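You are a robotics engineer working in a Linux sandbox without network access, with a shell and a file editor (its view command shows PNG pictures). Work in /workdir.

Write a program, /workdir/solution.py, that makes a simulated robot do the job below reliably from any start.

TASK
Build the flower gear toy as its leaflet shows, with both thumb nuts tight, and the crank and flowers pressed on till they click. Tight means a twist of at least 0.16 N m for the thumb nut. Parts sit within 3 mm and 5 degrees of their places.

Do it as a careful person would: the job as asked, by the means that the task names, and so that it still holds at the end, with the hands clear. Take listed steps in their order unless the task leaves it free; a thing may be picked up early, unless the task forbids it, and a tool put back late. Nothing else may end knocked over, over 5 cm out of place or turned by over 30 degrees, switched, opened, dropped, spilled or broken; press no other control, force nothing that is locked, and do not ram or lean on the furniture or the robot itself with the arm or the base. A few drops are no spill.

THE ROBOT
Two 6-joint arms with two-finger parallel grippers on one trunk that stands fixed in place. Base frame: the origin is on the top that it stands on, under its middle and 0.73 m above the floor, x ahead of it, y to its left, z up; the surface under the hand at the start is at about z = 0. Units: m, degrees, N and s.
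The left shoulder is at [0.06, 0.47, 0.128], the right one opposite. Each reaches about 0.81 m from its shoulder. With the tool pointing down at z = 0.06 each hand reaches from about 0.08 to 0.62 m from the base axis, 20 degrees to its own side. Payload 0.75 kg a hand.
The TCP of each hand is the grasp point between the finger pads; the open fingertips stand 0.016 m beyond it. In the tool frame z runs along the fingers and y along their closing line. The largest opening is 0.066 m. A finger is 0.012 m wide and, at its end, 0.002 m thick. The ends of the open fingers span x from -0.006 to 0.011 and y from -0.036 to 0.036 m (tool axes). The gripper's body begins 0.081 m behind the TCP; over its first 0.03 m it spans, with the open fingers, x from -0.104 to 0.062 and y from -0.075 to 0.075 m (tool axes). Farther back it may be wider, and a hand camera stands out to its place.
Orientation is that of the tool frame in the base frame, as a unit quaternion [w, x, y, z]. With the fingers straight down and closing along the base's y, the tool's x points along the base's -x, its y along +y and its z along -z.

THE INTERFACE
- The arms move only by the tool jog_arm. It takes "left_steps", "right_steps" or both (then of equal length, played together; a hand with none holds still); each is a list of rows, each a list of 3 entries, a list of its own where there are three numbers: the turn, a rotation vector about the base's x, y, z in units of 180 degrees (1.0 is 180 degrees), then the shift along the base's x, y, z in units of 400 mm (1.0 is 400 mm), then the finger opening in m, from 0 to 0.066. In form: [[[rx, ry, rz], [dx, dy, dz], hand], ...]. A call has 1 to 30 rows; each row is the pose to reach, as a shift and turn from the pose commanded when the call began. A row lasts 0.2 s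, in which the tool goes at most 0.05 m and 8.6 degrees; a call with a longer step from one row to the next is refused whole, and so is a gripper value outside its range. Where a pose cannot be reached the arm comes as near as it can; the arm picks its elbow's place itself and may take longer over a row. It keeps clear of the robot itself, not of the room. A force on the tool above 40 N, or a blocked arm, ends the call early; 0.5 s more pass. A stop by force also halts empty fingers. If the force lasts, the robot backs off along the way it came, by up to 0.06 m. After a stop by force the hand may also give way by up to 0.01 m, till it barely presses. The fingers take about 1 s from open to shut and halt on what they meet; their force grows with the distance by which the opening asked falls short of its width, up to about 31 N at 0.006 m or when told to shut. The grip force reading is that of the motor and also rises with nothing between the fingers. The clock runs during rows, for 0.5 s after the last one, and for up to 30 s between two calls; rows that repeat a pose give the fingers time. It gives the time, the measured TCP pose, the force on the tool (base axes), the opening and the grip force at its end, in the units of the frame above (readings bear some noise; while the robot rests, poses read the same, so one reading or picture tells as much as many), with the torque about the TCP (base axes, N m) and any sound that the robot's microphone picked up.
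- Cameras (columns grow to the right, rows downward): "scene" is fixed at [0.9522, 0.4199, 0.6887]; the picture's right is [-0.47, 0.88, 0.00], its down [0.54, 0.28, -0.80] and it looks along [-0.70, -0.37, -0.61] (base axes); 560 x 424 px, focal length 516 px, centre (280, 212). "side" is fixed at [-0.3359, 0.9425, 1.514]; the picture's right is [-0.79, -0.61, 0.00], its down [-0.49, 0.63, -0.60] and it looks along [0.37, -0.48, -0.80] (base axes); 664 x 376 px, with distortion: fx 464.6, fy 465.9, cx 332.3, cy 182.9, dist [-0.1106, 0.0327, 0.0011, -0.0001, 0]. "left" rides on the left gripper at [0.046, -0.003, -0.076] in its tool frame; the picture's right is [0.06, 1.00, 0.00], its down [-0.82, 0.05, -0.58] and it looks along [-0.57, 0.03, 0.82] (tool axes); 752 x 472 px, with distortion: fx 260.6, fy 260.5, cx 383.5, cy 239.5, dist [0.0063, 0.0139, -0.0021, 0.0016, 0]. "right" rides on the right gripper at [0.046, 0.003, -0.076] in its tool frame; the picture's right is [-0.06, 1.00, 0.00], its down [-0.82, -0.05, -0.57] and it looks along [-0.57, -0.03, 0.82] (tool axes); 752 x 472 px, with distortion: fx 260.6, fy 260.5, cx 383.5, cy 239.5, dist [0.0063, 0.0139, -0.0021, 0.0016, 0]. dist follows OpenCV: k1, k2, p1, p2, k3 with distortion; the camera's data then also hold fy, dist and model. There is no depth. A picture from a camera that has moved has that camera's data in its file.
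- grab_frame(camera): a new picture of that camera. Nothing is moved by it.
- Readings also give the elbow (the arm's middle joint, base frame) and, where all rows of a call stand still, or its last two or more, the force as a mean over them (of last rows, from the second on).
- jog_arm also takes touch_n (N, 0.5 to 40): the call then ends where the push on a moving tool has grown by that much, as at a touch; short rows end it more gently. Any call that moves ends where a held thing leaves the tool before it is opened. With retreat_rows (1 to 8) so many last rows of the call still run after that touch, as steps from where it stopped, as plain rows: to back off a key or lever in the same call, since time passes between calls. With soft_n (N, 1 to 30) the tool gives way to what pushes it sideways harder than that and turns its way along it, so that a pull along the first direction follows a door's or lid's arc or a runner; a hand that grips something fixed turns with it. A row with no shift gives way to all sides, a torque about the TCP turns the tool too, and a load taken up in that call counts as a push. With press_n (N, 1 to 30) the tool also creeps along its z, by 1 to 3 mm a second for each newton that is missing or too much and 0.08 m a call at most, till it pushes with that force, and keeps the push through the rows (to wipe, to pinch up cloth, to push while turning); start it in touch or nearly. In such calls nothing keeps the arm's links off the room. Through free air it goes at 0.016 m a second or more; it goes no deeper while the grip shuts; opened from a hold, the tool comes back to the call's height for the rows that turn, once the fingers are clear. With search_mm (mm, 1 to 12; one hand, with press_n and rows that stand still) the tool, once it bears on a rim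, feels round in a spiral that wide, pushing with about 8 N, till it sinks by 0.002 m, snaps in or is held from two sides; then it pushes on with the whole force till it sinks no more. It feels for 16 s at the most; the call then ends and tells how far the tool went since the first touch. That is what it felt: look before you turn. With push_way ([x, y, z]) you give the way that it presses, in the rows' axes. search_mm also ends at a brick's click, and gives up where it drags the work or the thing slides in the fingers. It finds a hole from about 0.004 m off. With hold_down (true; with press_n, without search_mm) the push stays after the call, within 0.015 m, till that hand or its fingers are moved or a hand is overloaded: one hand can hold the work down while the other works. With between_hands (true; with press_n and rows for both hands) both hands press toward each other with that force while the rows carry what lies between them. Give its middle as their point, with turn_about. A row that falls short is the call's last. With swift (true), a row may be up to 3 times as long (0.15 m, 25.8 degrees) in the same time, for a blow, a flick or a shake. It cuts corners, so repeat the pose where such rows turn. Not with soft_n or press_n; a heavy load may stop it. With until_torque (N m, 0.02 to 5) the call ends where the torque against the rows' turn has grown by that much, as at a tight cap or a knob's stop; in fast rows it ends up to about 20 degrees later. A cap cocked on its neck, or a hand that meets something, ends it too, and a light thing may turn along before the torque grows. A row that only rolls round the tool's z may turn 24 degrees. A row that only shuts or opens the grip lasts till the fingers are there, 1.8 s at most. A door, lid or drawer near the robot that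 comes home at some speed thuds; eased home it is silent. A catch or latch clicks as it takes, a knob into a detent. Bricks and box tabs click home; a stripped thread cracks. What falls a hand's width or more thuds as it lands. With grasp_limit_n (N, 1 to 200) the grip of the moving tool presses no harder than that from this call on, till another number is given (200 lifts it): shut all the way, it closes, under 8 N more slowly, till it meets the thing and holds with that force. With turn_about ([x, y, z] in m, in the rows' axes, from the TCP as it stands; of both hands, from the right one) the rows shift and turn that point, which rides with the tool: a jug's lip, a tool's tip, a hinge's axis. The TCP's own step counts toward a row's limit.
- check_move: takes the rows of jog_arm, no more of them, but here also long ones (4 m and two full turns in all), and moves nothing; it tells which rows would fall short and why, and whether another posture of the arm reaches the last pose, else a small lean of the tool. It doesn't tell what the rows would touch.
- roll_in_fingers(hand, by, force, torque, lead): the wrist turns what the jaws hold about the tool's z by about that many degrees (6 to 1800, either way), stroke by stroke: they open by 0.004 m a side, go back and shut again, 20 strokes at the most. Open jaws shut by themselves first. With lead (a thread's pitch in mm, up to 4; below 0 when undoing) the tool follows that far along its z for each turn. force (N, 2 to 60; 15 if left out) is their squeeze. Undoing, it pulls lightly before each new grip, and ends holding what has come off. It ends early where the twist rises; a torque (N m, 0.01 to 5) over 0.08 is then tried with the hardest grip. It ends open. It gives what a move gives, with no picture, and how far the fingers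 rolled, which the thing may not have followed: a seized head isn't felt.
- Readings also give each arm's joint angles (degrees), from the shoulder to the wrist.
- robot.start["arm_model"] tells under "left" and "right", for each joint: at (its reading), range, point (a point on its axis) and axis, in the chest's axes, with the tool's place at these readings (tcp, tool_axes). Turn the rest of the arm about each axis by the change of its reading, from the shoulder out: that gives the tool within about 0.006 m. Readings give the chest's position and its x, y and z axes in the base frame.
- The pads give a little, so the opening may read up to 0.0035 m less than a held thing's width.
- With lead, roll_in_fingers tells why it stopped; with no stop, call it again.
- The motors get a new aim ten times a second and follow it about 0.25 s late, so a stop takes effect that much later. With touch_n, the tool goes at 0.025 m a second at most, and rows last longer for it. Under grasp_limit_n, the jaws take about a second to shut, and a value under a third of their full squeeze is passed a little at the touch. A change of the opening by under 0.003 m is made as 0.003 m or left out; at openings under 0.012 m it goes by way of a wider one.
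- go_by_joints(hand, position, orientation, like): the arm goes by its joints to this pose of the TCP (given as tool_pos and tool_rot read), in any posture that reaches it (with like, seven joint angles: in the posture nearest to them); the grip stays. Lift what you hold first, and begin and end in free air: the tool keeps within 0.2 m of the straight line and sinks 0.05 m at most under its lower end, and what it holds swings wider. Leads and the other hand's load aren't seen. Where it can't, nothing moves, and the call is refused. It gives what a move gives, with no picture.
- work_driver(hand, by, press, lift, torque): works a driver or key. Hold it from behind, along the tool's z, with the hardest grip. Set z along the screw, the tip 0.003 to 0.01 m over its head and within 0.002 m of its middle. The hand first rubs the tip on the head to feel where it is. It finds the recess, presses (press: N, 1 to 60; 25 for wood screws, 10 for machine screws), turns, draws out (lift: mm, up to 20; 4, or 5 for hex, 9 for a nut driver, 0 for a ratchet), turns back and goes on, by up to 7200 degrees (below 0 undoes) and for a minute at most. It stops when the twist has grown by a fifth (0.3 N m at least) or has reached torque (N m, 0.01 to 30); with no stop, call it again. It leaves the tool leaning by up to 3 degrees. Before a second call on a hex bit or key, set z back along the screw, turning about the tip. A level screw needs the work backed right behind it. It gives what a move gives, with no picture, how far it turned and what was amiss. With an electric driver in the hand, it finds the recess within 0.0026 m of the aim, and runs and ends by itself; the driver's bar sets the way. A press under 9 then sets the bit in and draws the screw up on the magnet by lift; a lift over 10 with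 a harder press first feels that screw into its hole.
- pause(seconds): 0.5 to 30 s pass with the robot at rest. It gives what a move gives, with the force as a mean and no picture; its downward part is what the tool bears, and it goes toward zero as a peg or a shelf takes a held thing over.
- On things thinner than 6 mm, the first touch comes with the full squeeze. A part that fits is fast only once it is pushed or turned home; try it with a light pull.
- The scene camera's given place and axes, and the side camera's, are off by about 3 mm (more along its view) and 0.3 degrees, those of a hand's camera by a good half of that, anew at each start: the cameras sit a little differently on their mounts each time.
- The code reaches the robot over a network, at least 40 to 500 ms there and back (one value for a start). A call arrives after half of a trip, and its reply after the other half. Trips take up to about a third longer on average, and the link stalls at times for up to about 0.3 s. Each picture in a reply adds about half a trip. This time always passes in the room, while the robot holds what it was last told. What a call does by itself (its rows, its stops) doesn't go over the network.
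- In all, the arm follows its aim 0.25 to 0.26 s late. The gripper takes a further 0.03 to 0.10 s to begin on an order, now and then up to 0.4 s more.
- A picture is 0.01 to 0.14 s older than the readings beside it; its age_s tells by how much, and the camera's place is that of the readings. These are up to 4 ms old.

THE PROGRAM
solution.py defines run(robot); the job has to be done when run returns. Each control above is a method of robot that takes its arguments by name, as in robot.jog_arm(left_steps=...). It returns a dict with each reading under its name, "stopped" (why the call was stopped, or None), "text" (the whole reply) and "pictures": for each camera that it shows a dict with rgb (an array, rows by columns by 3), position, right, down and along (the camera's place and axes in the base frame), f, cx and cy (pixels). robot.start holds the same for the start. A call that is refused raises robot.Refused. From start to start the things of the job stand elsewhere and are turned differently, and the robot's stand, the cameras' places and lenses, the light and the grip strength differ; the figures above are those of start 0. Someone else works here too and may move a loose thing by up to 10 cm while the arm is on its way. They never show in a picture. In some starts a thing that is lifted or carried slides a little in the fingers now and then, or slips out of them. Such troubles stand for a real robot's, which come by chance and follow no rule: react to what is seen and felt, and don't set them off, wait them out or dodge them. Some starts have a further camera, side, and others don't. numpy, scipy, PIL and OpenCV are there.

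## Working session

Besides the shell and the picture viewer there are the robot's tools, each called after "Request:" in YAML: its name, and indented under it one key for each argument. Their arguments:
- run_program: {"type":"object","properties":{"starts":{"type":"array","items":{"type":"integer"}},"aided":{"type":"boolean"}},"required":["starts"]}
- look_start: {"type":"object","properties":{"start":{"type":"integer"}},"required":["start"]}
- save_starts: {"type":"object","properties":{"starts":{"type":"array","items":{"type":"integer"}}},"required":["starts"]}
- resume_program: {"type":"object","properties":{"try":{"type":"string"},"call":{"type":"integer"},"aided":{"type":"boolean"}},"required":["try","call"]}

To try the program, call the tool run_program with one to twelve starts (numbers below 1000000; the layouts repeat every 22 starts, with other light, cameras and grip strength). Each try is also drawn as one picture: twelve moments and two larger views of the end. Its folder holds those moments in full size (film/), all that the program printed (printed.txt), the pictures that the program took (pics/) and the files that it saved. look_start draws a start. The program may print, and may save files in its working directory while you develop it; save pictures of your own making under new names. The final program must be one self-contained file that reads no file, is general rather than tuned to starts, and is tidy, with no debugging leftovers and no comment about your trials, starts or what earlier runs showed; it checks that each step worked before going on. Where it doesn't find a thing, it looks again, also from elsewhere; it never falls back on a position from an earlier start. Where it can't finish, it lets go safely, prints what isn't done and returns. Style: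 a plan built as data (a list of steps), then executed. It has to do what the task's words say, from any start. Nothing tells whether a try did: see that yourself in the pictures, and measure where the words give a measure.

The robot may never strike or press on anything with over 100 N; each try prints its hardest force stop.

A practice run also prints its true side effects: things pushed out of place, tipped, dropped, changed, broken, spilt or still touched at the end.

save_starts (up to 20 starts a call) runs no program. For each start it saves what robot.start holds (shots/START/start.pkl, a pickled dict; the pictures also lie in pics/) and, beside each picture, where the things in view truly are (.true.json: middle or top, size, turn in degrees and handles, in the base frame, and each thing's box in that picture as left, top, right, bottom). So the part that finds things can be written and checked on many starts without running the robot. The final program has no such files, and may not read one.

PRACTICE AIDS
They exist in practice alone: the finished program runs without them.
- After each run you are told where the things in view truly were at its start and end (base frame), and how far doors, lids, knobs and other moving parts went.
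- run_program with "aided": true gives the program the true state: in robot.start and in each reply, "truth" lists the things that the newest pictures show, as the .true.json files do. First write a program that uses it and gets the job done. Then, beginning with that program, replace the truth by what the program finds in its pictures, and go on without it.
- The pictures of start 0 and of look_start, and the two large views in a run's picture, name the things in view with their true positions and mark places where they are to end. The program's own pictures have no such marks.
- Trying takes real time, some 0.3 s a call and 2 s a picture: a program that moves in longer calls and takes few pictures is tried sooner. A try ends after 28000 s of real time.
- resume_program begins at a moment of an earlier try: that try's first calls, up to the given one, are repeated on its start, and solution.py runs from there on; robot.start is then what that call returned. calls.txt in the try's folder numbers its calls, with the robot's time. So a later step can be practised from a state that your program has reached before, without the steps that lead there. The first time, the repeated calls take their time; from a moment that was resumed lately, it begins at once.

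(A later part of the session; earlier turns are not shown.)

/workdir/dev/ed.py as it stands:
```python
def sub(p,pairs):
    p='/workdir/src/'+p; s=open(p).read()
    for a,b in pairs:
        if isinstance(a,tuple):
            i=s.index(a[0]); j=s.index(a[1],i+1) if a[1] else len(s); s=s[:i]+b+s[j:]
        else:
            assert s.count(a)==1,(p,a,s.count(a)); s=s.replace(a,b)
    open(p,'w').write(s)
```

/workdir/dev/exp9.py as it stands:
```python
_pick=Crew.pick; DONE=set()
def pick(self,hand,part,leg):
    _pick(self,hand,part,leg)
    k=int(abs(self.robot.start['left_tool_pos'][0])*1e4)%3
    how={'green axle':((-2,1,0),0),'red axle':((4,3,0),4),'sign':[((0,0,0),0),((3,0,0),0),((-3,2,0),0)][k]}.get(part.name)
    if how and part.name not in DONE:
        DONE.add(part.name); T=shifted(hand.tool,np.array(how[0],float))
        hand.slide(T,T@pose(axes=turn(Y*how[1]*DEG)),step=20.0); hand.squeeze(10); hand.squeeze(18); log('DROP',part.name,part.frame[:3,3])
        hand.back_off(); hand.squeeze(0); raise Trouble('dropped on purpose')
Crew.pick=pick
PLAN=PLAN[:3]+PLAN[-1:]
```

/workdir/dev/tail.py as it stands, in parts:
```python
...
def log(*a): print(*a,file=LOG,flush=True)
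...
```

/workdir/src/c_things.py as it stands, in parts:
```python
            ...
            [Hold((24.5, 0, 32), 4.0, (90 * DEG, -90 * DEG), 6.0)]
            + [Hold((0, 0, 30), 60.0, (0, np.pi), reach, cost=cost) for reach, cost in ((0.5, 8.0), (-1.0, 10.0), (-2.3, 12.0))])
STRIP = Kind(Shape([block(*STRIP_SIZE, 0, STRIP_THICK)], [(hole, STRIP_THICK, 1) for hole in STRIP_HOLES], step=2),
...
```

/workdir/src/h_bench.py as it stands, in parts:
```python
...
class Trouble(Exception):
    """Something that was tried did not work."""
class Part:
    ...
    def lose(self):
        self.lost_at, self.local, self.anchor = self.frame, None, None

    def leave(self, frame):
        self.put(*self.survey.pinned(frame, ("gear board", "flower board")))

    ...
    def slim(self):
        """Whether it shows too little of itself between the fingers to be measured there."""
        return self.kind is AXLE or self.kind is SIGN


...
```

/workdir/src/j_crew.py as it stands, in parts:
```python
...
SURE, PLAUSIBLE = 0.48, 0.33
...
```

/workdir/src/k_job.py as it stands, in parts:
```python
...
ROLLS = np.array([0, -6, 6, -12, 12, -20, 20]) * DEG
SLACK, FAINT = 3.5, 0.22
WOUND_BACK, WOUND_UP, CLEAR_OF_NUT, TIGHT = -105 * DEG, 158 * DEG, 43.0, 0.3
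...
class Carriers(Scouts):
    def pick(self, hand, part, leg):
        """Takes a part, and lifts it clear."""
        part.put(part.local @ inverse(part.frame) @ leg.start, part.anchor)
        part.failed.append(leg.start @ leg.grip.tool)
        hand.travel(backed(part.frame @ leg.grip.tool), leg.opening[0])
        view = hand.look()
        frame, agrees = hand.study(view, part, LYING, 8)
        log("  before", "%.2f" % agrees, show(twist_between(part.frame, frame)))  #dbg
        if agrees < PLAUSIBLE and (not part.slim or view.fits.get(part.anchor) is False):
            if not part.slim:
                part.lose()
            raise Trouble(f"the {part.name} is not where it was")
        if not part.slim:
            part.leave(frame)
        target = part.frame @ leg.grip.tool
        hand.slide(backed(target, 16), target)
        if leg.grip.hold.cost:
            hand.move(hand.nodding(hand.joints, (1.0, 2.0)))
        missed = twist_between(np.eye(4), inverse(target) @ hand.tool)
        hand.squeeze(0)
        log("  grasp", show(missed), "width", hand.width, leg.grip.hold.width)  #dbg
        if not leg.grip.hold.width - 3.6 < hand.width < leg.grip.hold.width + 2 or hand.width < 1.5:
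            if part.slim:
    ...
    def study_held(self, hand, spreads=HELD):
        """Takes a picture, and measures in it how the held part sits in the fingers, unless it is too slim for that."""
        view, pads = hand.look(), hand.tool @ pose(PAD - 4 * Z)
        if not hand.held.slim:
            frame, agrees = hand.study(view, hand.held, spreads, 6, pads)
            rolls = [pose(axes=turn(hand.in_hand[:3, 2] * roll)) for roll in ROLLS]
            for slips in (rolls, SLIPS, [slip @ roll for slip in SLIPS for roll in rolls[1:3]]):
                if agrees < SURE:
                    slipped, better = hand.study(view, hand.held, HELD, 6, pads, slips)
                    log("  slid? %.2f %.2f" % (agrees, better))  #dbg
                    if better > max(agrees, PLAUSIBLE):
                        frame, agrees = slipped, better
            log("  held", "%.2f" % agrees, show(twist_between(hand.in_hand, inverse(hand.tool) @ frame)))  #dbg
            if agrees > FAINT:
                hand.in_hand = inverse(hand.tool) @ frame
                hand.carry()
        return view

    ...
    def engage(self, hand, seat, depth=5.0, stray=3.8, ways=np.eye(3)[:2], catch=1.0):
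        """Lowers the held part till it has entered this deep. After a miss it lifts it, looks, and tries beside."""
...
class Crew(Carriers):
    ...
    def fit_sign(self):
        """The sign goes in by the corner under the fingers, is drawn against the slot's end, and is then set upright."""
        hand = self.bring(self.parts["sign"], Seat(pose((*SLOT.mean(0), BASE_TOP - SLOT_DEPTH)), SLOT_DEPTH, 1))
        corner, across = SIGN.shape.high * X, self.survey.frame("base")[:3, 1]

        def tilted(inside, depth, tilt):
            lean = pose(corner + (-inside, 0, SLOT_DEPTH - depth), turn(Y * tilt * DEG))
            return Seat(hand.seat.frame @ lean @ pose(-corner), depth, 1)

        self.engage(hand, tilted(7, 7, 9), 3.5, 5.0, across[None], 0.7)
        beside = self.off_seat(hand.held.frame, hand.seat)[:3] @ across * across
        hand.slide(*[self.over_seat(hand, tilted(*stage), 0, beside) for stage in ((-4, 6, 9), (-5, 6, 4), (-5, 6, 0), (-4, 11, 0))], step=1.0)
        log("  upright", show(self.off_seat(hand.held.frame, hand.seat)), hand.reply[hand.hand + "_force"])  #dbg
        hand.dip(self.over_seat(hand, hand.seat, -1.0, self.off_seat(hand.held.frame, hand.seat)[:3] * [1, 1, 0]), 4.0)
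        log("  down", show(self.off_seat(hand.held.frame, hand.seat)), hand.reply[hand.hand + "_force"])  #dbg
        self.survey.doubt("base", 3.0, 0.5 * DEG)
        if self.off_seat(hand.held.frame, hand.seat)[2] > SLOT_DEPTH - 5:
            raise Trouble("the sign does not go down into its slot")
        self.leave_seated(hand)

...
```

```bash
cd /workdir; python3 - <<'E'
import glob,re
import numpy as np
hits=[];miss=[]
for f in sorted(glob.glob('runs/03[0-9]_*/log.txt')+glob.glob('runs/04[0-3]_*/log.txt')):
    t=open(f).read()
    if 'STEP 19 fit_sign' not in t: continue
    L=[l for l in t.split('STEP 19 fit_sign')[1].split('\n') if re.match(r'  (peck|bear|upright|down)|TROUBLE',l)]
    s=''
    for l in L:
        if l.startswith('TROUBLE'): s+=' T'; continue
        m=re.findall(r'\[([^\]]*)\]',l); k=l.split()[0]
        v=[float(x) for x in m[1 if k=='peck' else 0].split()]
        s+=' %s%.1f'%(k[0],7-v[2] if k in('peck','bear') else v[2])
    print(f[5:-8],s)
E
```

```text
032_start47  T T T T T T T
032_start50  p1.2 p1.2 p1.1 p9.3 u9.3 d-1.3
032_start51  p0.2 p0.2 p8.8 u8.5 d-0.5
032_start52  p0.1 p0.2 p-0.2 p8.6 u9.1 d-0.2
033_start51  p9.1 u11.4 d-0.7
033_start52  p8.1 u12.0 d-0.4
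033_start53  p1.0 p9.0 u10.6 d-0.8
033_start54  p9.2 u12.5 d-0.6
033_start55  T T T T T T T
033_start56  p0.6 p0.4 p0.2 p0.4 p9.2 u10.5 d-0.5
034_start46  p7.2 u12.0 d-0.0
034_start57  p0.4 p0.3 p0.6 p0.4 p0.4 p7.8 u9.1 d-0.8
034_start58  p1.8 p1.8 p2.1 p2.2 p6.4 u12.0 d9.3 d8.6 d8.8 d8.4 T p4.8 u7.9 d-0.5
034_start60  p0.9 p0.9 p0.9 p8.8 u10.5 d-0.8 T p4.8 u9.7 d8.4 T p5.5 u9.6 d8.3 T p5.8 u11.2 d8.4 T p8.3 u9.4 d8.3 d8.2 T p5.5 u10.6 d8.2 T p9.1 u9.3 d8.4 T
034_start64  p9.3 u13.9 d13.7 d13.8 d13.7 T p6.0 u12.5 d1.9 T p7.6 u11.0 d5.7 T p6.6 u10.0 d5.6 T p7.4 u10.8 d5.7 d5.6 T p7.6 u10.3 d5.4 d5.3 d5.5 T p7.2 u10.0 d5.7 d5.7 d5.3 T
034_start65  p9.6 u9.3 d-1.1
034_start77  p6.0 u12.5 d0.2
036_start59  p1.2 p1.4 p9.0 u7.5 d-1.2
036_start60  p0.5 p8.7 u6.5 d-0.3
036_start61  p1.4 p9.7 u4.6 d-1.7
036_start63  p7.1 u6.4 d-0.4
036_start92  p8.1 u7.4 d-0.3
038_start62  p1.1 p9.4 u6.3 d-1.1
039_start104  p0.4 p0.6 p1.0 p0.8 p7.7 u5.6 d0.2
039_start58  p10.3 u5.4 d-1.6
039_start64  p0.7 p8.9 u5.8 d-0.7
039_start70  p-0.1 p0.3 p0.2 p-0.2 p8.0 u6.1 d0.2
039_start84  p0.7 p8.0 u5.9 d-0.7
039_start88  p8.3 u5.4 d-0.8
039_start99  p9.0 u6.3 d-0.2
040_start108  p8.7 u5.1 d-0.8
040_start111  p8.4 u5.6 d-0.3
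040_start112  p7.6 u4.0 d-0.1
040_start113  p8.9 u6.2 d-0.4
040_start115  p8.5 u6.5 d-0.0
040_start116  p0.6 p9.2 u4.8 d-0.5
040_start117  p0.4 p8.7 u5.2 d-0.4
040_start118  p0.7 p9.2 u5.6 d-0.7
040_start119  p8.3 u6.5 d-0.5
040_start120  p0.4 p0.8 p9.0 u5.0 d-0.6
040_start122  p0.5 p2.6 b8.6 p0.2 p0.5 p0.2 p0.3 p8.4 u5.7 d-0.6
040_start131  p7.6 u5.7 d-1.6
```

```bash
cd /workdir/dev; python3 - <<'E'
from ed import sub
sub('k_job.py',[
('SLACK, FAINT = 3.5, 0.22','SLACK, FAINT, NARROW = 3.5, 0.22, 8.0'),
('''        if agrees < PLAUSIBLE and (not part.slim or view.fits.get(part.anchor) is False):
            if not part.slim:
                part.lose()
            raise Trouble(f"the {part.name} is not where it was")
        if not part.slim:
            part.leave(frame)
''','''        if leg.grip.hold.width > NARROW:
            part.leave(frame)
            if agrees < PLAUSIBLE:
                part.lose()
                raise Trouble(f"the {part.name} is not where it was")
        elif agrees < PLAUSIBLE and view.fits.get(part.anchor) is False:
            raise Trouble(f"the {part.anchor} is not where it was")
'''),
('unless it is too slim for that."""','unless too little of it shows there."""'),
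('        if not hand.held.slim:\n','        if hand.leg.grip.hold.width > NARROW:\n'),
('self.engage(hand, tilted(7, 7, 9), 3.5, 5.0, across[None], 0.7)','self.engage(hand, tilted(7, 7, 9), stray=5.0, ways=across[None], catch=0.7)'),
])
sub('c_things.py',[('((0.5, 8.0), (-1.0, 10.0), (-2.3, 12.0))','((0.5, 8.0), (-1.0, 10.0), (-2.3, 12.0), (-3.3, 14.0))')])
sub('h_bench.py',[('"""Whether it shows too little of itself between the fingers to be measured there."""','"""Whether it is one of the thin parts that are known by their outline alone."""')])
E
sed -i 's/^PLAN=PLAN\[:3\]+PLAN\[-1:\]/PLAN=PLAN[:1]+PLAN[-1:]/' exp9.py; cd ..; python3 dev/build.py exp=exp9
```

```text
2399 lines
```

```bash
cd /workdir/dev; python3 - <<'E'
from ed import sub
sub('k_job.py',[
('''            part.leave(frame)
            if agrees < PLAUSIBLE:
                part.lose()
                raise Trouble(f"the {part.name} is not where it was")
''','''            if agrees < PLAUSIBLE:
                part.lose()
                raise Trouble(f"the {part.name} is not where it was")
            part.leave(frame)
''')])
E
cd ..; python3 dev/build.py exp=exp9
```

```text
2399 lines
```

Request:
run_program:
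  starts: [154,155,153,156,158,159]
  aided: true

```text
start 154: the program ran to its end; ended at 272 s after 135 calls; force stops 0; side effects: none; picture: runs/048_start154/film.png
truly, at the start (base frame, m): gear toy base middle [0.283, -0.021, 0.027], turned -92.0 degrees; steel axle middle [0.225, 0.37, 0.022], turned -90.0 degrees; green hub gear middle [0.282, 0.22, 0.034], turned 115.0 degrees; steel axle middle [0.225, 0.33, 0.022], turned -90.0 degrees; red hub gear middle [0.41, 0.419, 0.031], turned -84.0 degrees; yellow hub gear middle [0.32, 0.391, 0.034], turned -133.0 degrees; blue hub gear middle [0.38, 0.215, 0.034], turned -39.0 degrees; pink hub gear middle [0.376, 0.305, 0.034], turned -134.0 degrees; bridge strip middle [0.403, -0.043, 0.018], turned -89.0 degrees; gift sign middle [0.235, -0.4, 0.026], turned -90.0 degrees; green crank middle [0.282, -0.345, 0.025], turned -24.0 degrees; red flower middle [0.328, -0.25, 0.028], turned -172.0 degrees; yellow flower middle [0.412, -0.294, 0.028], turned -161.0 degrees; blue flower middle [0.391, -0.36, 0.028], turned 25.0 degrees; pink flower middle [0.335, -0.459, 0.028], turned -97.0 degrees; thumb nut middle [0.177, -0.017, 0.007], turned 170.0 degrees
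truly, at the end (base frame, m): gear toy base middle [0.283, -0.022, 0.027], turned -92.0 degrees; steel axle middle [0.225, 0.37, 0.022], turned -90.0 degrees; green hub gear middle [0.282, 0.22, 0.034], turned 115.0 degrees; steel axle middle [0.225, 0.33, 0.022], turned -90.0 degrees; red hub gear middle [0.41, 0.419, 0.031], turned -84.0 degrees; yellow hub gear middle [0.32, 0.391, 0.034], turned -133.0 degrees; blue hub gear middle [0.38, 0.215, 0.034], turned -39.0 degrees; pink hub gear middle [0.376, 0.305, 0.034], turned -134.0 degrees; bridge strip middle [0.403, -0.043, 0.018], turned -89.0 degrees; gift sign middle [0.239, -0.021, 0.031], turned -92.0 degrees; green crank middle [0.28, -0.345, 0.025], turned -24.0 degrees; red flower middle [0.327, -0.25, 0.028], turned -172.0 degrees; yellow flower middle [0.411, -0.295, 0.028], turned -161.0 degrees; blue flower middle [0.389, -0.361, 0.028], turned 25.0 degrees; pink flower middle [0.333, -0.459, 0.028], turned -97.0 degrees; thumb nut middle [0.177, -0.017, 0.007], turned 170.0 degrees
fit sign: dropped on purpose

start 155: the program ran to its end; ended at 572 s after 307 calls; force stops 0; side effects: none; picture: runs/048_start155/film.png
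truly, at the start (base frame, m): gear toy base middle [0.284, -0.035, 0.027], turned -93.0 degrees; steel axle middle [0.225, 0.37, 0.022], turned -90.0 degrees; green hub gear middle [0.289, 0.174, 0.034], turned 175.0 degrees; red hub gear middle [0.409, 0.373, 0.034], turned 107.0 degrees; yellow hub gear middle [0.279, 0.329, 0.034], turned 117.0 degrees; blue hub gear middle [0.388, 0.266, 0.034], turned 168.0 degrees; pink hub gear middle [0.309, 0.46, 0.011], turned 160.0 degrees; bridge strip middle [0.394, -0.011, 0.018], turned -91.0 degrees; gift sign middle [0.242, -0.427, 0.026], turned -89.0 degrees; green crank middle [0.375, -0.47, 0.025], turned -70.0 degrees; red flower middle [0.284, -0.436, 0.028], turned -64.0 degrees; yellow flower middle [0.418, -0.366, 0.028], turned 12.0 degrees; blue flower middle [0.349, -0.408, 0.028], turned -1.0 degrees; pink flower middle [0.342, -0.315, 0.028], turned 170.0 degrees; thumb nut middle [0.179, -0.023, 0.007], turned -97.0 degrees; thumb nut middle [0.288, -0.266, 0.024], turned -12.0 degrees
truly, at the end (base frame, m): gear toy base middle [0.283, -0.045, 0.027], turned -92.0 degrees; steel axle middle [0.225, 0.37, 0.022], turned -90.0 degrees; green hub gear middle [0.289, 0.174, 0.034], turned 175.0 degrees; red hub gear middle [0.409, 0.373, 0.034], turned 107.0 degrees; yellow hub gear middle [0.279, 0.329, 0.034], turned 117.0 degrees; blue hub gear middle [0.388, 0.266, 0.034], turned 168.0 degrees; pink hub gear middle [0.309, 0.46, 0.011], turned 160.0 degrees; bridge strip middle [0.394, -0.011, 0.018], turned -91.0 degrees; gift sign middle [0.24, -0.044, 0.038], turned -92.0 degrees; green crank middle [0.374, -0.471, 0.025], turned -71.0 degrees; red flower middle [0.283, -0.436, 0.028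], turned -64.0 degrees; yellow flower middle [0.417, -0.366, 0.028], turned 12.0 degrees; blue flower middle [0.348, -0.408, 0.028], turned -1.0 degrees; pink flower middle [0.342, -0.315, 0.028], turned 170.0 degrees; thumb nut middle [0.179, -0.023, 0.007], turned -97.0 degrees; thumb nut middle [0.287, -0.266, 0.024], turned -12.0 degrees
fit sign: dropped on purpose
fit sign: the sign is not right in its place
fit sign: the sign is not right in its place
fit sign: the sign is not right in its place
fit sign: the sign does not go down into its slot
fit sign: the sign does not go down into its slot
fit sign: the sign is not right in its place
GAVE UP at 1 fit_sign []

start 153: the program ran to its end; ended at 232 s after 132 calls; force stops 0; side effects: none; picture: runs/048_start153/film.png
truly, at the start (base frame, m): gear toy base middle [0.28, -0.025, 0.027], turned -90.0 degrees; green hub gear middle [0.286, 0.182, 0.034], turned -17.0 degrees; red hub gear middle [0.371, 0.405, 0.034], turned -170.0 degrees; yellow hub gear middle [0.296, 0.3, 0.034], turned -111.0 degrees; blue hub gear middle [0.385, 0.222, 0.034], turned -36.0 degrees; pink hub gear middle [0.386, 0.297, 0.034], turned -19.0 degrees; bridge strip middle [0.393, -0.029, 0.018], turned -94.0 degrees; gift sign middle [0.235, -0.4, 0.026], turned -90.0 degrees; green crank middle [0.38, -0.414, 0.025], turned 118.0 degrees; red flower middle [0.291, -0.269, 0.028], turned 18.0 degrees; yellow flower middle [0.41, -0.286, 0.028], turned 160.0 degrees; blue flower middle [0.355, -0.353, 0.028], turned 53.0 degrees; pink flower middle [0.211, -0.477, 0.013], turned 62.0 degrees; thumb nut middle [0.183, -0.171, 0.007], turned 66.0 degrees; thumb nut middle [0.408, -0.473, 0.013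], turned -173.0 degrees; bridge rest middle [0.393, -0.029, 0.007], turned -94.0 degrees
truly, at the end (base frame, m): gear toy base middle [0.28, -0.026, 0.027], turned -90.0 degrees; green hub gear middle [0.286, 0.182, 0.034], turned -17.0 degrees; red hub gear middle [0.371, 0.405, 0.034], turned -170.0 degrees; yellow hub gear middle [0.296, 0.3, 0.034], turned -111.0 degrees; steel axle middle [0.228, 0.247, 0.022], turned -87.0 degrees; blue hub gear middle [0.385, 0.222, 0.034], turned -36.0 degrees; steel axle middle [0.231, 0.207, 0.022], turned -87.0 degrees; pink hub gear middle [0.386, 0.297, 0.034], turned -19.0 degrees; bridge strip middle [0.393, -0.029, 0.018], turned -94.0 degrees; gift sign middle [0.236, -0.026, 0.031], turned -90.0 degrees; green crank middle [0.284, -0.404, 0.025], turned 134.0 degrees; red flower middle [0.291, -0.269, 0.028], turned 18.0 degrees; yellow flower middle [0.41, -0.286, 0.028], turned 160.0 degrees; blue flower middle [0.355, -0.353, 0.028], turned 53.0 degrees; pink flower middle [0.211, -0.477, 0.013], turned 62.0 degrees; thumb nut middle [0.183, -0.171, 0.007], turned 66.0 degrees
fit sign: dropped on purpose

start 156: the program ran to its end; ended at 258 s after 131 calls; force stops 0; side effects: none; picture: runs/048_start156/film.png
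truly, at the start (base frame, m): gear toy base middle [0.28, -0.025, 0.027], turned -90.0 degrees; green hub gear middle [0.287, 0.243, 0.034], turned -85.0 degrees; red hub gear middle [0.39, 0.393, 0.034], turned 67.0 degrees; yellow hub gear middle [0.28, 0.356, 0.034], turned -51.0 degrees; blue hub gear middle [0.371, 0.193, 0.034], turned 33.0 degrees; pink hub gear middle [0.373, 0.295, 0.034], turned -17.0 degrees; bridge strip middle [0.4, -0.025, 0.018], turned -90.0 degrees; gift sign middle [0.235, -0.4, 0.026], turned -90.0 degrees; green crank middle [0.38, -0.179, 0.008], turned -98.0 degrees; red flower middle [0.391, -0.356, 0.028], turned -135.0 degrees; yellow flower middle [0.303, -0.438, 0.028], turned -135.0 degrees; blue flower middle [0.33, -0.375, 0.028], turned 41.0 degrees; pink flower middle [0.276, -0.298, 0.028], turned -90.0 degrees; thumb nut middle [0.185, -0.221, 0.007], turned -46.0 degrees; thumb nut middle [0.204, -0.329, 0.024], turned -15.0 degrees; bridge rest middle [0.4, -0.025, 0.007], turned -90.0 degrees
truly, at the end (base frame, m): gear toy base middle [0.279, -0.028, 0.027], turned -90.0 degrees; green hub gear middle [0.287, 0.243, 0.034], turned -85.0 degrees; red hub gear middle [0.39, 0.393, 0.034], turned 67.0 degrees; yellow hub gear middle [0.28, 0.356, 0.034], turned -51.0 degrees; blue hub gear middle [0.371, 0.193, 0.034], turned 33.0 degrees; pink hub gear middle [0.373, 0.295, 0.034], turned -17.0 degrees; bridge strip middle [0.4, -0.025, 0.018], turned -90.0 degrees; gift sign middle [0.235, -0.029, 0.031], turned -90.0 degrees; green crank middle [0.38, -0.179, 0.008], turned -98.0 degrees; red flower middle [0.389, -0.357, 0.028], turned -135.0 degrees; yellow flower middle [0.3, -0.438, 0.028], turned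 -135.0 degrees; blue flower middle [0.328, -0.376, 0.028], turned 41.0 degrees; pink flower middle [0.274, -0.298, 0.028], turned -91.0 degrees; thumb nut middle [0.185, -0.221, 0.007], turned -46.0 degrees; thumb nut middle [0.202, -0.328, 0.024], turned -16.0 degrees; flower board middle [0.308, -0.341, 0.012], turned -91.0 degrees
fit sign: dropped on purpose

start 158: the program ran to its end; ended at 250 s after 135 calls; force stops 0; side effects: none; picture: runs/048_start158/film.png
truly, at the start (base frame, m): gear toy base middle [0.28, -0.025, 0.027], turned -90.0 degrees; green hub gear middle [0.284, 0.193, 0.034], turned -45.0 degrees; red hub gear middle [0.379, 0.354, 0.034], turned -70.0 degrees; yellow hub gear middle [0.277, 0.353, 0.034], turned -143.0 degrees; blue hub gear middle [0.403, 0.179, 0.034], turned 98.0 degrees; pink hub gear middle [0.387, 0.279, 0.034], turned -19.0 degrees; bridge strip middle [0.403, -0.043, 0.018], turned -90.0 degrees; gift sign middle [0.235, -0.4, 0.026], turned -90.0 degrees; green crank middle [0.289, -0.449, 0.025], turned -10.0 degrees; red flower middle [0.368, -0.238, 0.028], turned 2.0 degrees; yellow flower middle [0.373, -0.515, 0.011], turned -119.0 degrees; blue flower middle [0.187, -0.42, 0.015], turned -67.0 degrees; pink flower middle [0.433, -0.292, 0.015], turned 21.0 degrees; thumb nut middle [0.247, -0.199, 0.014], turned -163.0 degrees; thumb nut middle [0.274, -0.326, 0.024], turned -65.0 degrees; bridge rest middle [0.403, -0.043, 0.007], turned -90.0 degrees
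truly, at the end (base frame, m): gear toy base middle [0.28, -0.026, 0.027], turned -90.0 degrees; steel axle middle [0.224, 0.352, 0.022], turned -87.0 degrees; green hub gear middle [0.284, 0.193, 0.034], turned -45.0 degrees; steel axle middle [0.226, 0.312, 0.022], turned -87.0 degrees; red hub gear middle [0.379, 0.354, 0.034], turned -70.0 degrees; steel axle middle [0.228, 0.272, 0.022], turned -87.0 degrees; yellow hub gear middle [0.277, 0.353, 0.034], turned -143.0 degrees; steel axle middle [0.229, 0.232, 0.022], turned -87.0 degrees; blue hub gear middle [0.403, 0.179, 0.034], turned 98.0 degrees; steel axle middle [0.231, 0.192, 0.022], turned -87.0 degrees; pink hub gear middle [0.387, 0.279, 0.034], turned -19.0 degrees; bridge strip middle [0.403, -0.043, 0.018], turned -90.0 degrees; gift sign middle [0.236, -0.026, 0.031], turned -90.0 degrees; green crank middle [0.288, -0.449, 0.025], turned -10.0 degrees; red flower middle [0.368, -0.238, 0.028], turned 2.0 degrees; yellow flower middle [0.373, -0.515, 0.011], turned -119.0 degrees
fit sign: dropped on purpose

start 159: the program ran to its end; ended at 417 s after 212 calls; force stops 0; side effects: none; picture: runs/048_start159/film.png
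truly, at the start (base frame, m): gear toy base middle [0.286, -0.019, 0.027], turned -94.0 degrees; green hub gear middle [0.282, 0.238, 0.034], turned -88.0 degrees; red hub gear middle [0.37, 0.415, 0.032], turned 84.0 degrees; yellow hub gear middle [0.281, 0.397, 0.034], turned 110.0 degrees; blue hub gear middle [0.368, 0.211, 0.034], turned -37.0 degrees; pink hub gear middle [0.37, 0.286, 0.034], turned -20.0 degrees; bridge strip middle [0.4, -0.025, 0.018], turned -90.0 degrees; gift sign middle [0.235, -0.4, 0.026], turned -90.0 degrees; green crank middle [0.429, -0.212, 0.008], turned -77.0 degrees; red flower middle [0.392, -0.296, 0.028], turned -66.0 degrees; yellow flower middle [0.337, -0.391, 0.028], turned 115.0 degrees; blue flower middle [0.413, -0.428, 0.028], turned 27.0 degrees; pink flower middle [0.311, -0.222, 0.028], turned -126.0 degrees; thumb nut middle [0.18, -0.248, 0.007], turned 56.0 degrees; thumb nut middle [0.221, -0.337, 0.024], turned 12.0 degrees; gear toy leaflet middle [0.542, 0.057, 0.133], turned -91.0 degrees
truly, at the end (base frame, m): gear toy base middle [0.283, -0.025, 0.027], turned -93.0 degrees; green hub gear middle [0.282, 0.238, 0.034], turned -88.0 degrees; red hub gear middle [0.37, 0.415, 0.032], turned 84.0 degrees; yellow hub gear middle [0.281, 0.397, 0.034], turned 110.0 degrees; blue hub gear middle [0.368, 0.211, 0.034], turned -37.0 degrees; pink hub gear middle [0.37, 0.286, 0.034], turned -20.0 degrees; bridge strip middle [0.4, -0.025, 0.018], turned -90.0 degrees; gift sign middle [0.24, -0.022, 0.031], turned -93.0 degrees; green crank middle [0.429, -0.212, 0.008], turned -77.0 degrees; red flower middle [0.39, -0.297, 0.028], turned -67.0 degrees; yellow flower middle [0.335, -0.392, 0.028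], turned 115.0 degrees; blue flower middle [0.41, -0.429, 0.028], turned 26.0 degrees; pink flower middle [0.31, -0.222, 0.028], turned -126.0 degrees; thumb nut middle [0.18, -0.248, 0.007], turned 56.0 degrees; thumb nut middle [0.219, -0.336, 0.024], turned 11.0 degrees; flower board middle [0.308, -0.34, 0.012], turned -91.0 degrees
fit sign: dropped on purpose
fit sign: the sign is not right in its place
fit sign: the sign does not go down into its slot
fit sign: the sign does not go down into its slot
fit sign: the sign does not go down into its slot
fit sign: the sign does not go down into its slot
fit sign: the sign does not go down into its slot
GAVE UP at 1 fit_sign []
```

```bash
cd /workdir; for s in 155 159; do echo == $s; grep -v "  look" runs/048_start$s/log.txt | cut -c1-170 | sed -n '/fit_sign/,$p' | head -75; done
```

```text
== 155
STEP 1 fit_sign [] call 59 t 96.9 real 127 cpu 18
  plan 5.8 1 legs, checks 2
 leg right hold 4.0 from [ 242.6  -428.07    5.  ] tilt0 yaw90 to [240.62 -33.12  10.  ] tilt0 yaw86 (17.0, 12.0)
  before 0.73 [ 0.2   1.7  -0.91  0.01 -0.19 -0.27]
  grasp [ 0.43  0.97 -0.32  0.03  0.12  0.2 ] width 3.0 4.0
DROP sign [ 235.64 -425.31   24.08]
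TROUBLE fit_sign () call 69 dropped on purpose 
  fallen [ 234.66 -426.03   17.  ] [(0.53, [241.0, -427.0, 24.0], 3), (0.44, [235.0, -427.0, 39.0], 3), (0.43, [235.0, -427.0, 39.0], 1)]
  plan 7.9 1 legs, checks 2
 leg right hold 4.0 from [ 240.42 -427.5     2.78] tilt2 yaw-90 to [240.91 -33.07  10.  ] tilt0 yaw-93 (17.0, 12.0)
  before 0.48 [-0.03  1.09  0.48  0.32  0.08  0.79]
  grasp [ 0.47 -1.35  0.62  0.06 -0.03  0.24] width 3.0 4.0
  peck [-0.  0.] [-0.72 -0.77 -1.1  -0.26  0.34  0.11] [0.9, 1.3, 2.5]
  upright [-1.14 -4.36  2.8   0.01 -0.11 -0.1 ] [-2.5, -5.4, 0.7]
  down [-0.92 -3.25  0.29  0.28 -0.05 -0.12] [-2.9, -4.8, 11.4]
  seated 0.71 [-0.98  0.3   3.78 -0.28 -1.28 -0.96]
  inspected 0.53 [ 0.07  1.53  4.93  0.19 -0.77 -0.53]
TROUBLE fit_sign () call 117 the sign is not right in its place 
  plan 5.5 1 legs, checks 2
 leg right hold 4.0 from [241.   -31.61  14.93] tilt0 yaw85 to [240.94 -33.15  10.  ] tilt0 yaw86 (17.0, 12.0)
  before 0.58 [-1.53 -4.22 -0.29 -0.35  0.25 -0.18]
  grasp [ 0.47  1.42  0.56 -0.01  0.13 -0.22] width 3.0 4.0
  peck [-0.  0.] [-0.74 -1.5  -1.34 -0.52  0.31  0.05] [1.1, 1.7, 9.0]
  upright [ 0.77 -1.81  5.87  0.53 -0.33  0.11] [0.1, 1.0, 3.6]
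  down [ 2.07  1.61  4.93  0.52 -0.12 -0.35] [-5.1, -11.4, 10.9]
  seated 0.20 [-1.18 -0.3  -1.7  -0.07  1.42  0.77]
  inspected 0.44 [0.15 0.29 9.86 0.61 1.81 0.08]
TROUBLE fit_sign () call 158 the sign is not right in its place 
  plan 6.1 1 legs, checks 2
 leg left hold 4.0 from [241.03 -32.85  19.86] tilt9 yaw-93 to [240.89 -33.15  10.  ] tilt9 yaw-93 (17.0, 12.0)
  before 0.42 [ 1.   -1.15 -0.1   2.67 -0.97  2.66]
  grasp [ 0.03 -0.45 -0.47  0.05  0.31 -0.21] width 3.0 4.0
  peck [-0.  0.] [ 0.73  3.32 -4.21  0.82 -0.06  0.02] [-2.4, 6.4, 1.0]
  upright [ 3.22 -4.14  8.62 -0.46 -0.43  0.17] [5.4, -13.5, 1.9]
  down [ 4.06 -6.73  7.68 -0.87 -0.4   0.19] [-3.1, 11.0, 11.4]
  seated 0.48 [ 1.33  0.97  0.97  2.65 -0.69  2.36]
  inspected 0.54 [-0.12 -1.52 10.19  0.45  0.14 -0.48]
TROUBLE fit_sign () call 201 the sign is not right in its place 
  plan 5.5 1 legs, checks 2
 leg right hold 4.0 from [242.22 -42.99  20.19] tilt0 yaw87 to [242.3  -41.46  10.  ] tilt0 yaw87 (17.0, 12.0)
  before 0.74 [ 1.81 -0.23 -0.39 -0.37 -0.38 -0.63]
  grasp [ 0.25  0.37  0.41 -0.09  0.16  0.03] width 3.0 4.0
  peck [-0.  0.] [ 0.28 -0.48  2.43 -0.17  0.02  0.  ] [-1.7, -4.2, 8.0]
  bear [ 0.46  0.31  2.43 -0.08  0.06 -0.03] [-0.1, 2.0, 11.1]
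  peck [-0.6   0.03] [-1.29 -0.49  2.45 -0.06 -0.1   0.01] [-1.3, -1.9, 8.9]
  bear [-2.13 -1.94  2.09 -0.61  0.18  0.06] [0.6, 1.2, 9.1]
  peck [ 0.6  -0.03] [-1.29  0.16  2.52 -0.01  0.07  0.07] [-2.2, -4.9, 10.2]
  bear [-1.68  0.29  2.36 -0.25  0.15  0.08] [-0.1, -1.0, 8.3]
  peck [ 1.2  -0.05] [ 1.43 -0.29  2.28 -0.18 -0.03  0.01] [-0.2, -0.8, 7.8]
  bear [ 0.8  -1.13  2.11 -0.6   0.08  0.1 ] [0.5, 1.6, 10.7]
  peck [ 0.3  -0.01] [-0.93 -0.55  2.29  0.02  0.1   0.04] [-1.3, -1.3, 9.9]
  bear [-0.77  0.15  2.46  0.13  0.19  0.04] [4.3, 6.5, 12.7]
  peck [-1.2   0.05] [-1.21 -0.25  2.56 -0.08 -0.15  0.07] [-1.2, -4.7, 8.7]
  bear [-1.43 -0.18  2.19 -0.28  0.08 -0.04] [-0.4, -1.5, 7.9]
  peck [ 1.8  -0.08] [ 0.9  -0.94  2.31 -0.01  0.1   0.07] [-2.9, -5.5, 8.6]
  bear [ 0.97 -0.1   2.41  0.07  0.13  0.07] [2.5, 7.3, 11.6]
  peck [-0.3   0.01] [-0.91 -2.08 -3.   -0.89  0.06  0.15] [0.1, 0.2, 2.9]
  upright [ 0.03 -2.98  9.24  0.45 -0.42  0.08] [-1.1, -2.1, 10.7]
  down [ 0.9  -1.49  9.41  0.88 -0.46  0.  ] [-4.6, -12.3, 20.1]
TROUBLE fit_sign () call 269 the sign does not go down into its slot 
  peck [-0.  0.] [-0.76 -1.45 -2.13 -0.51  0.15  0.13] [-0.6, -1.7, 1.7]
  upright [-0.14 -2.39  9.09  0.51 -0.49 -0.04] [-0.8, -2.2, 14.6]
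  down [ 0.01 -0.78  9.2   0.79 -0.52  0.16] [-4.8, -6.7, 22.0]
TROUBLE fit_sign () call 281 the sign does not go down into its slot 
  peck [-0.  0.] [-0.34 -0.89 -0.98 -0.46  0.25 -0.37] [0.8, 1.8, 2.9]
  upright [-0.17 -3.75  8.74  0.26 -0.37 -0.05] [-3.3, -6.9, 12.7]
  down [ 0.16 -2.6   8.94  0.8  -0.23  0.07] [-4.2, -9.6, 19.9]
  seated 0.78 [ 0.32  0.44  1.66 -0.69  0.14 -0.07]
  inspected 0.78 [  0.17  -6.09   7.16 -14.79   0.51  -0.18]
TROUBLE fit_sign () call 303 the sign is not right in its place 
GAVE UP
END call 307 real 697 cpu 35 MB 201
== 159
STEP 1 fit_sign [] call 59 t 95.1 real 125 cpu 18
  plan 7.2 1 legs, checks 6
 leg right hold 4.0 from [ 240.87 -401.76    5.  ] tilt0 yaw90 to [246.46 -17.81  10.  ] tilt0 yaw86 (17.0, 12.0)
  before 0.81 [ 0.02  1.31 -0.98  0.18 -0.25  0.05]
  grasp [-0.29  1.83  0.27 -0.23 -0.11  0.33] width 2.9 4.0
DROP sign [ 243.46 -401.77   24.68]
TROUBLE fit_sign () call 69 dropped on purpose 
found flower board True [ 313.01 -341.6    -1.58]
  fallen [ 244.  -402.5   17. ] [(0.75, [243.0, -401.0, 30.0], 8), (0.65, [243.0, -401.0, 38.0], 0), (0.64, [243.0, -401.0, 38.0], 1)]
  plan 7.6 1 legs, checks 2
 leg right hold 4.0 from [ 240.11 -400.78    9.19] tilt7 yaw-87 to [246.37 -17.79  10.  ] tilt0 yaw-93 (17.0, 12.0)
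  before 0.45 [-0.16 -0.04 -0.06  0.27 -0.04 -0.17]
  grasp [-0.55 -1.96  0.58  0.42 -0.22  0.29] width 2.9 4.0
  peck [-0.  0.] [-0.49 -2.37 -2.03 -0.69  0.18 -0.27] [-3.2, -7.2, 1.3]
  upright [ 0.52 -4.09  5.47  0.29 -0.21  0.03] [-2.4, -5.9, 4.3]
  down [ 1.13 -2.38  5.48  0.71 -0.12 -0.28] [-3.5, -6.9, 14.9]
  seated 0.78 [ 0.49  0.03  5.25  0.52  1.11 -0.6 ]
  inspected 0.54 [-0.05 -1.68  9.93  0.36 -0.23 -0.38]
TROUBLE fit_sign () call 117 the sign is not right in its place 
  plan 5.5 1 legs, checks 2
 leg right hold 4.0 from [246.26 -19.65  19.93] tilt0 yaw85 to [246.32 -17.95  10.  ] tilt0 yaw86 (17.0, 12.0)
  before 0.64 [ 1.2   1.73  0.35  1.3   0.17 -0.18]
  grasp [ 1.16 -0.37 -0.85 -0.07 -0.04 -0.03] width 2.9 4.0
  peck [-0.  0.] [-0.69 -1.24  2.19 -0.15  0.37 -0.34] [-2.0, -4.3, 6.1]
  bear [-1.86 -1.47  2.32 -0.18  0.26 -0.06] [3.5, 7.0, 9.0]
  peck [ 0.9  -0.06] [-0.43 -2.17 -1.38 -0.42  0.18  0.3 ] [0.7, 0.2, 2.5]
  upright [ 1.32 -3.54  9.41  0.51 -0.32 -0.2 ] [-1.3, -4.3, 11.4]
  down [ 1.6  -2.64  9.31  0.81 -0.27  0.26] [-0.8, -2.9, 20.1]
TROUBLE fit_sign () call 153 the sign does not go down into its slot 
  peck [-0.  0.] [ 0.07 -3.06 -3.06 -0.75  0.44 -0.16] [-1.8, -3.8, 1.4]
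  upright [ 1.69 -3.37  9.24  0.55 -0.5  -0.16] [-1.4, -3.1, 10.8]
  down [ 2.78 -0.95  9.29  0.89 -0.31 -0.03] [-3.2, -7.7, 18.2]
TROUBLE fit_sign () call 165 the sign does not go down into its slot 
  peck [-0.  0.] [-0.14 -2.44 -1.56 -0.29  0.2   0.07] [-0.7, -0.5, 3.4]
  upright [ 0.95 -2.69  9.39  0.72 -0.35  0.15] [-4.4, -8.6, 8.2]
  down [ 2.5   0.41  9.21  0.94 -0.4  -0.24] [-4.0, -8.4, 18.1]
TROUBLE fit_sign () call 177 the sign does not go down into its slot 
  peck [-0.  0.] [-1.16 -1.76  1.75 -0.28  0.2   0.39] [-5.5, -8.3, 7.2]
  upright [ 0.66 -2.82  9.17  0.66 -0.3   0.05] [0.1, -0.4, 12.0]
  down [ 1.16 -1.06  9.28  0.89 -0.43  0.12] [-4.4, -10.7, 18.6]
TROUBLE fit_sign () call 189 the sign does not go down into its slot 
  peck [-0.  0.] [-1.41 -2.16  1.61 -0.26  0.33  0.14] [-1.5, -2.3, 8.9]
  upright [ 0.37 -3.43  9.01  0.67 -0.31 -0.14] [-3.3, -8.5, 7.2]
  down [ 1.1  -0.05  9.12  1.03 -0.5   0.62] [-3.4, -8.2, 17.8]
TROUBLE fit_sign () call 201 the sign does not go down into its slot 
GAVE UP
  laid at -2.6340660004098915 [-0.3, -0.8, 2.8]
  lies 0.52 [-1.06  2.77 -0.33 -0.18 -0.55  0.24]
END call 212 real 555 cpu 30 MB 201
```

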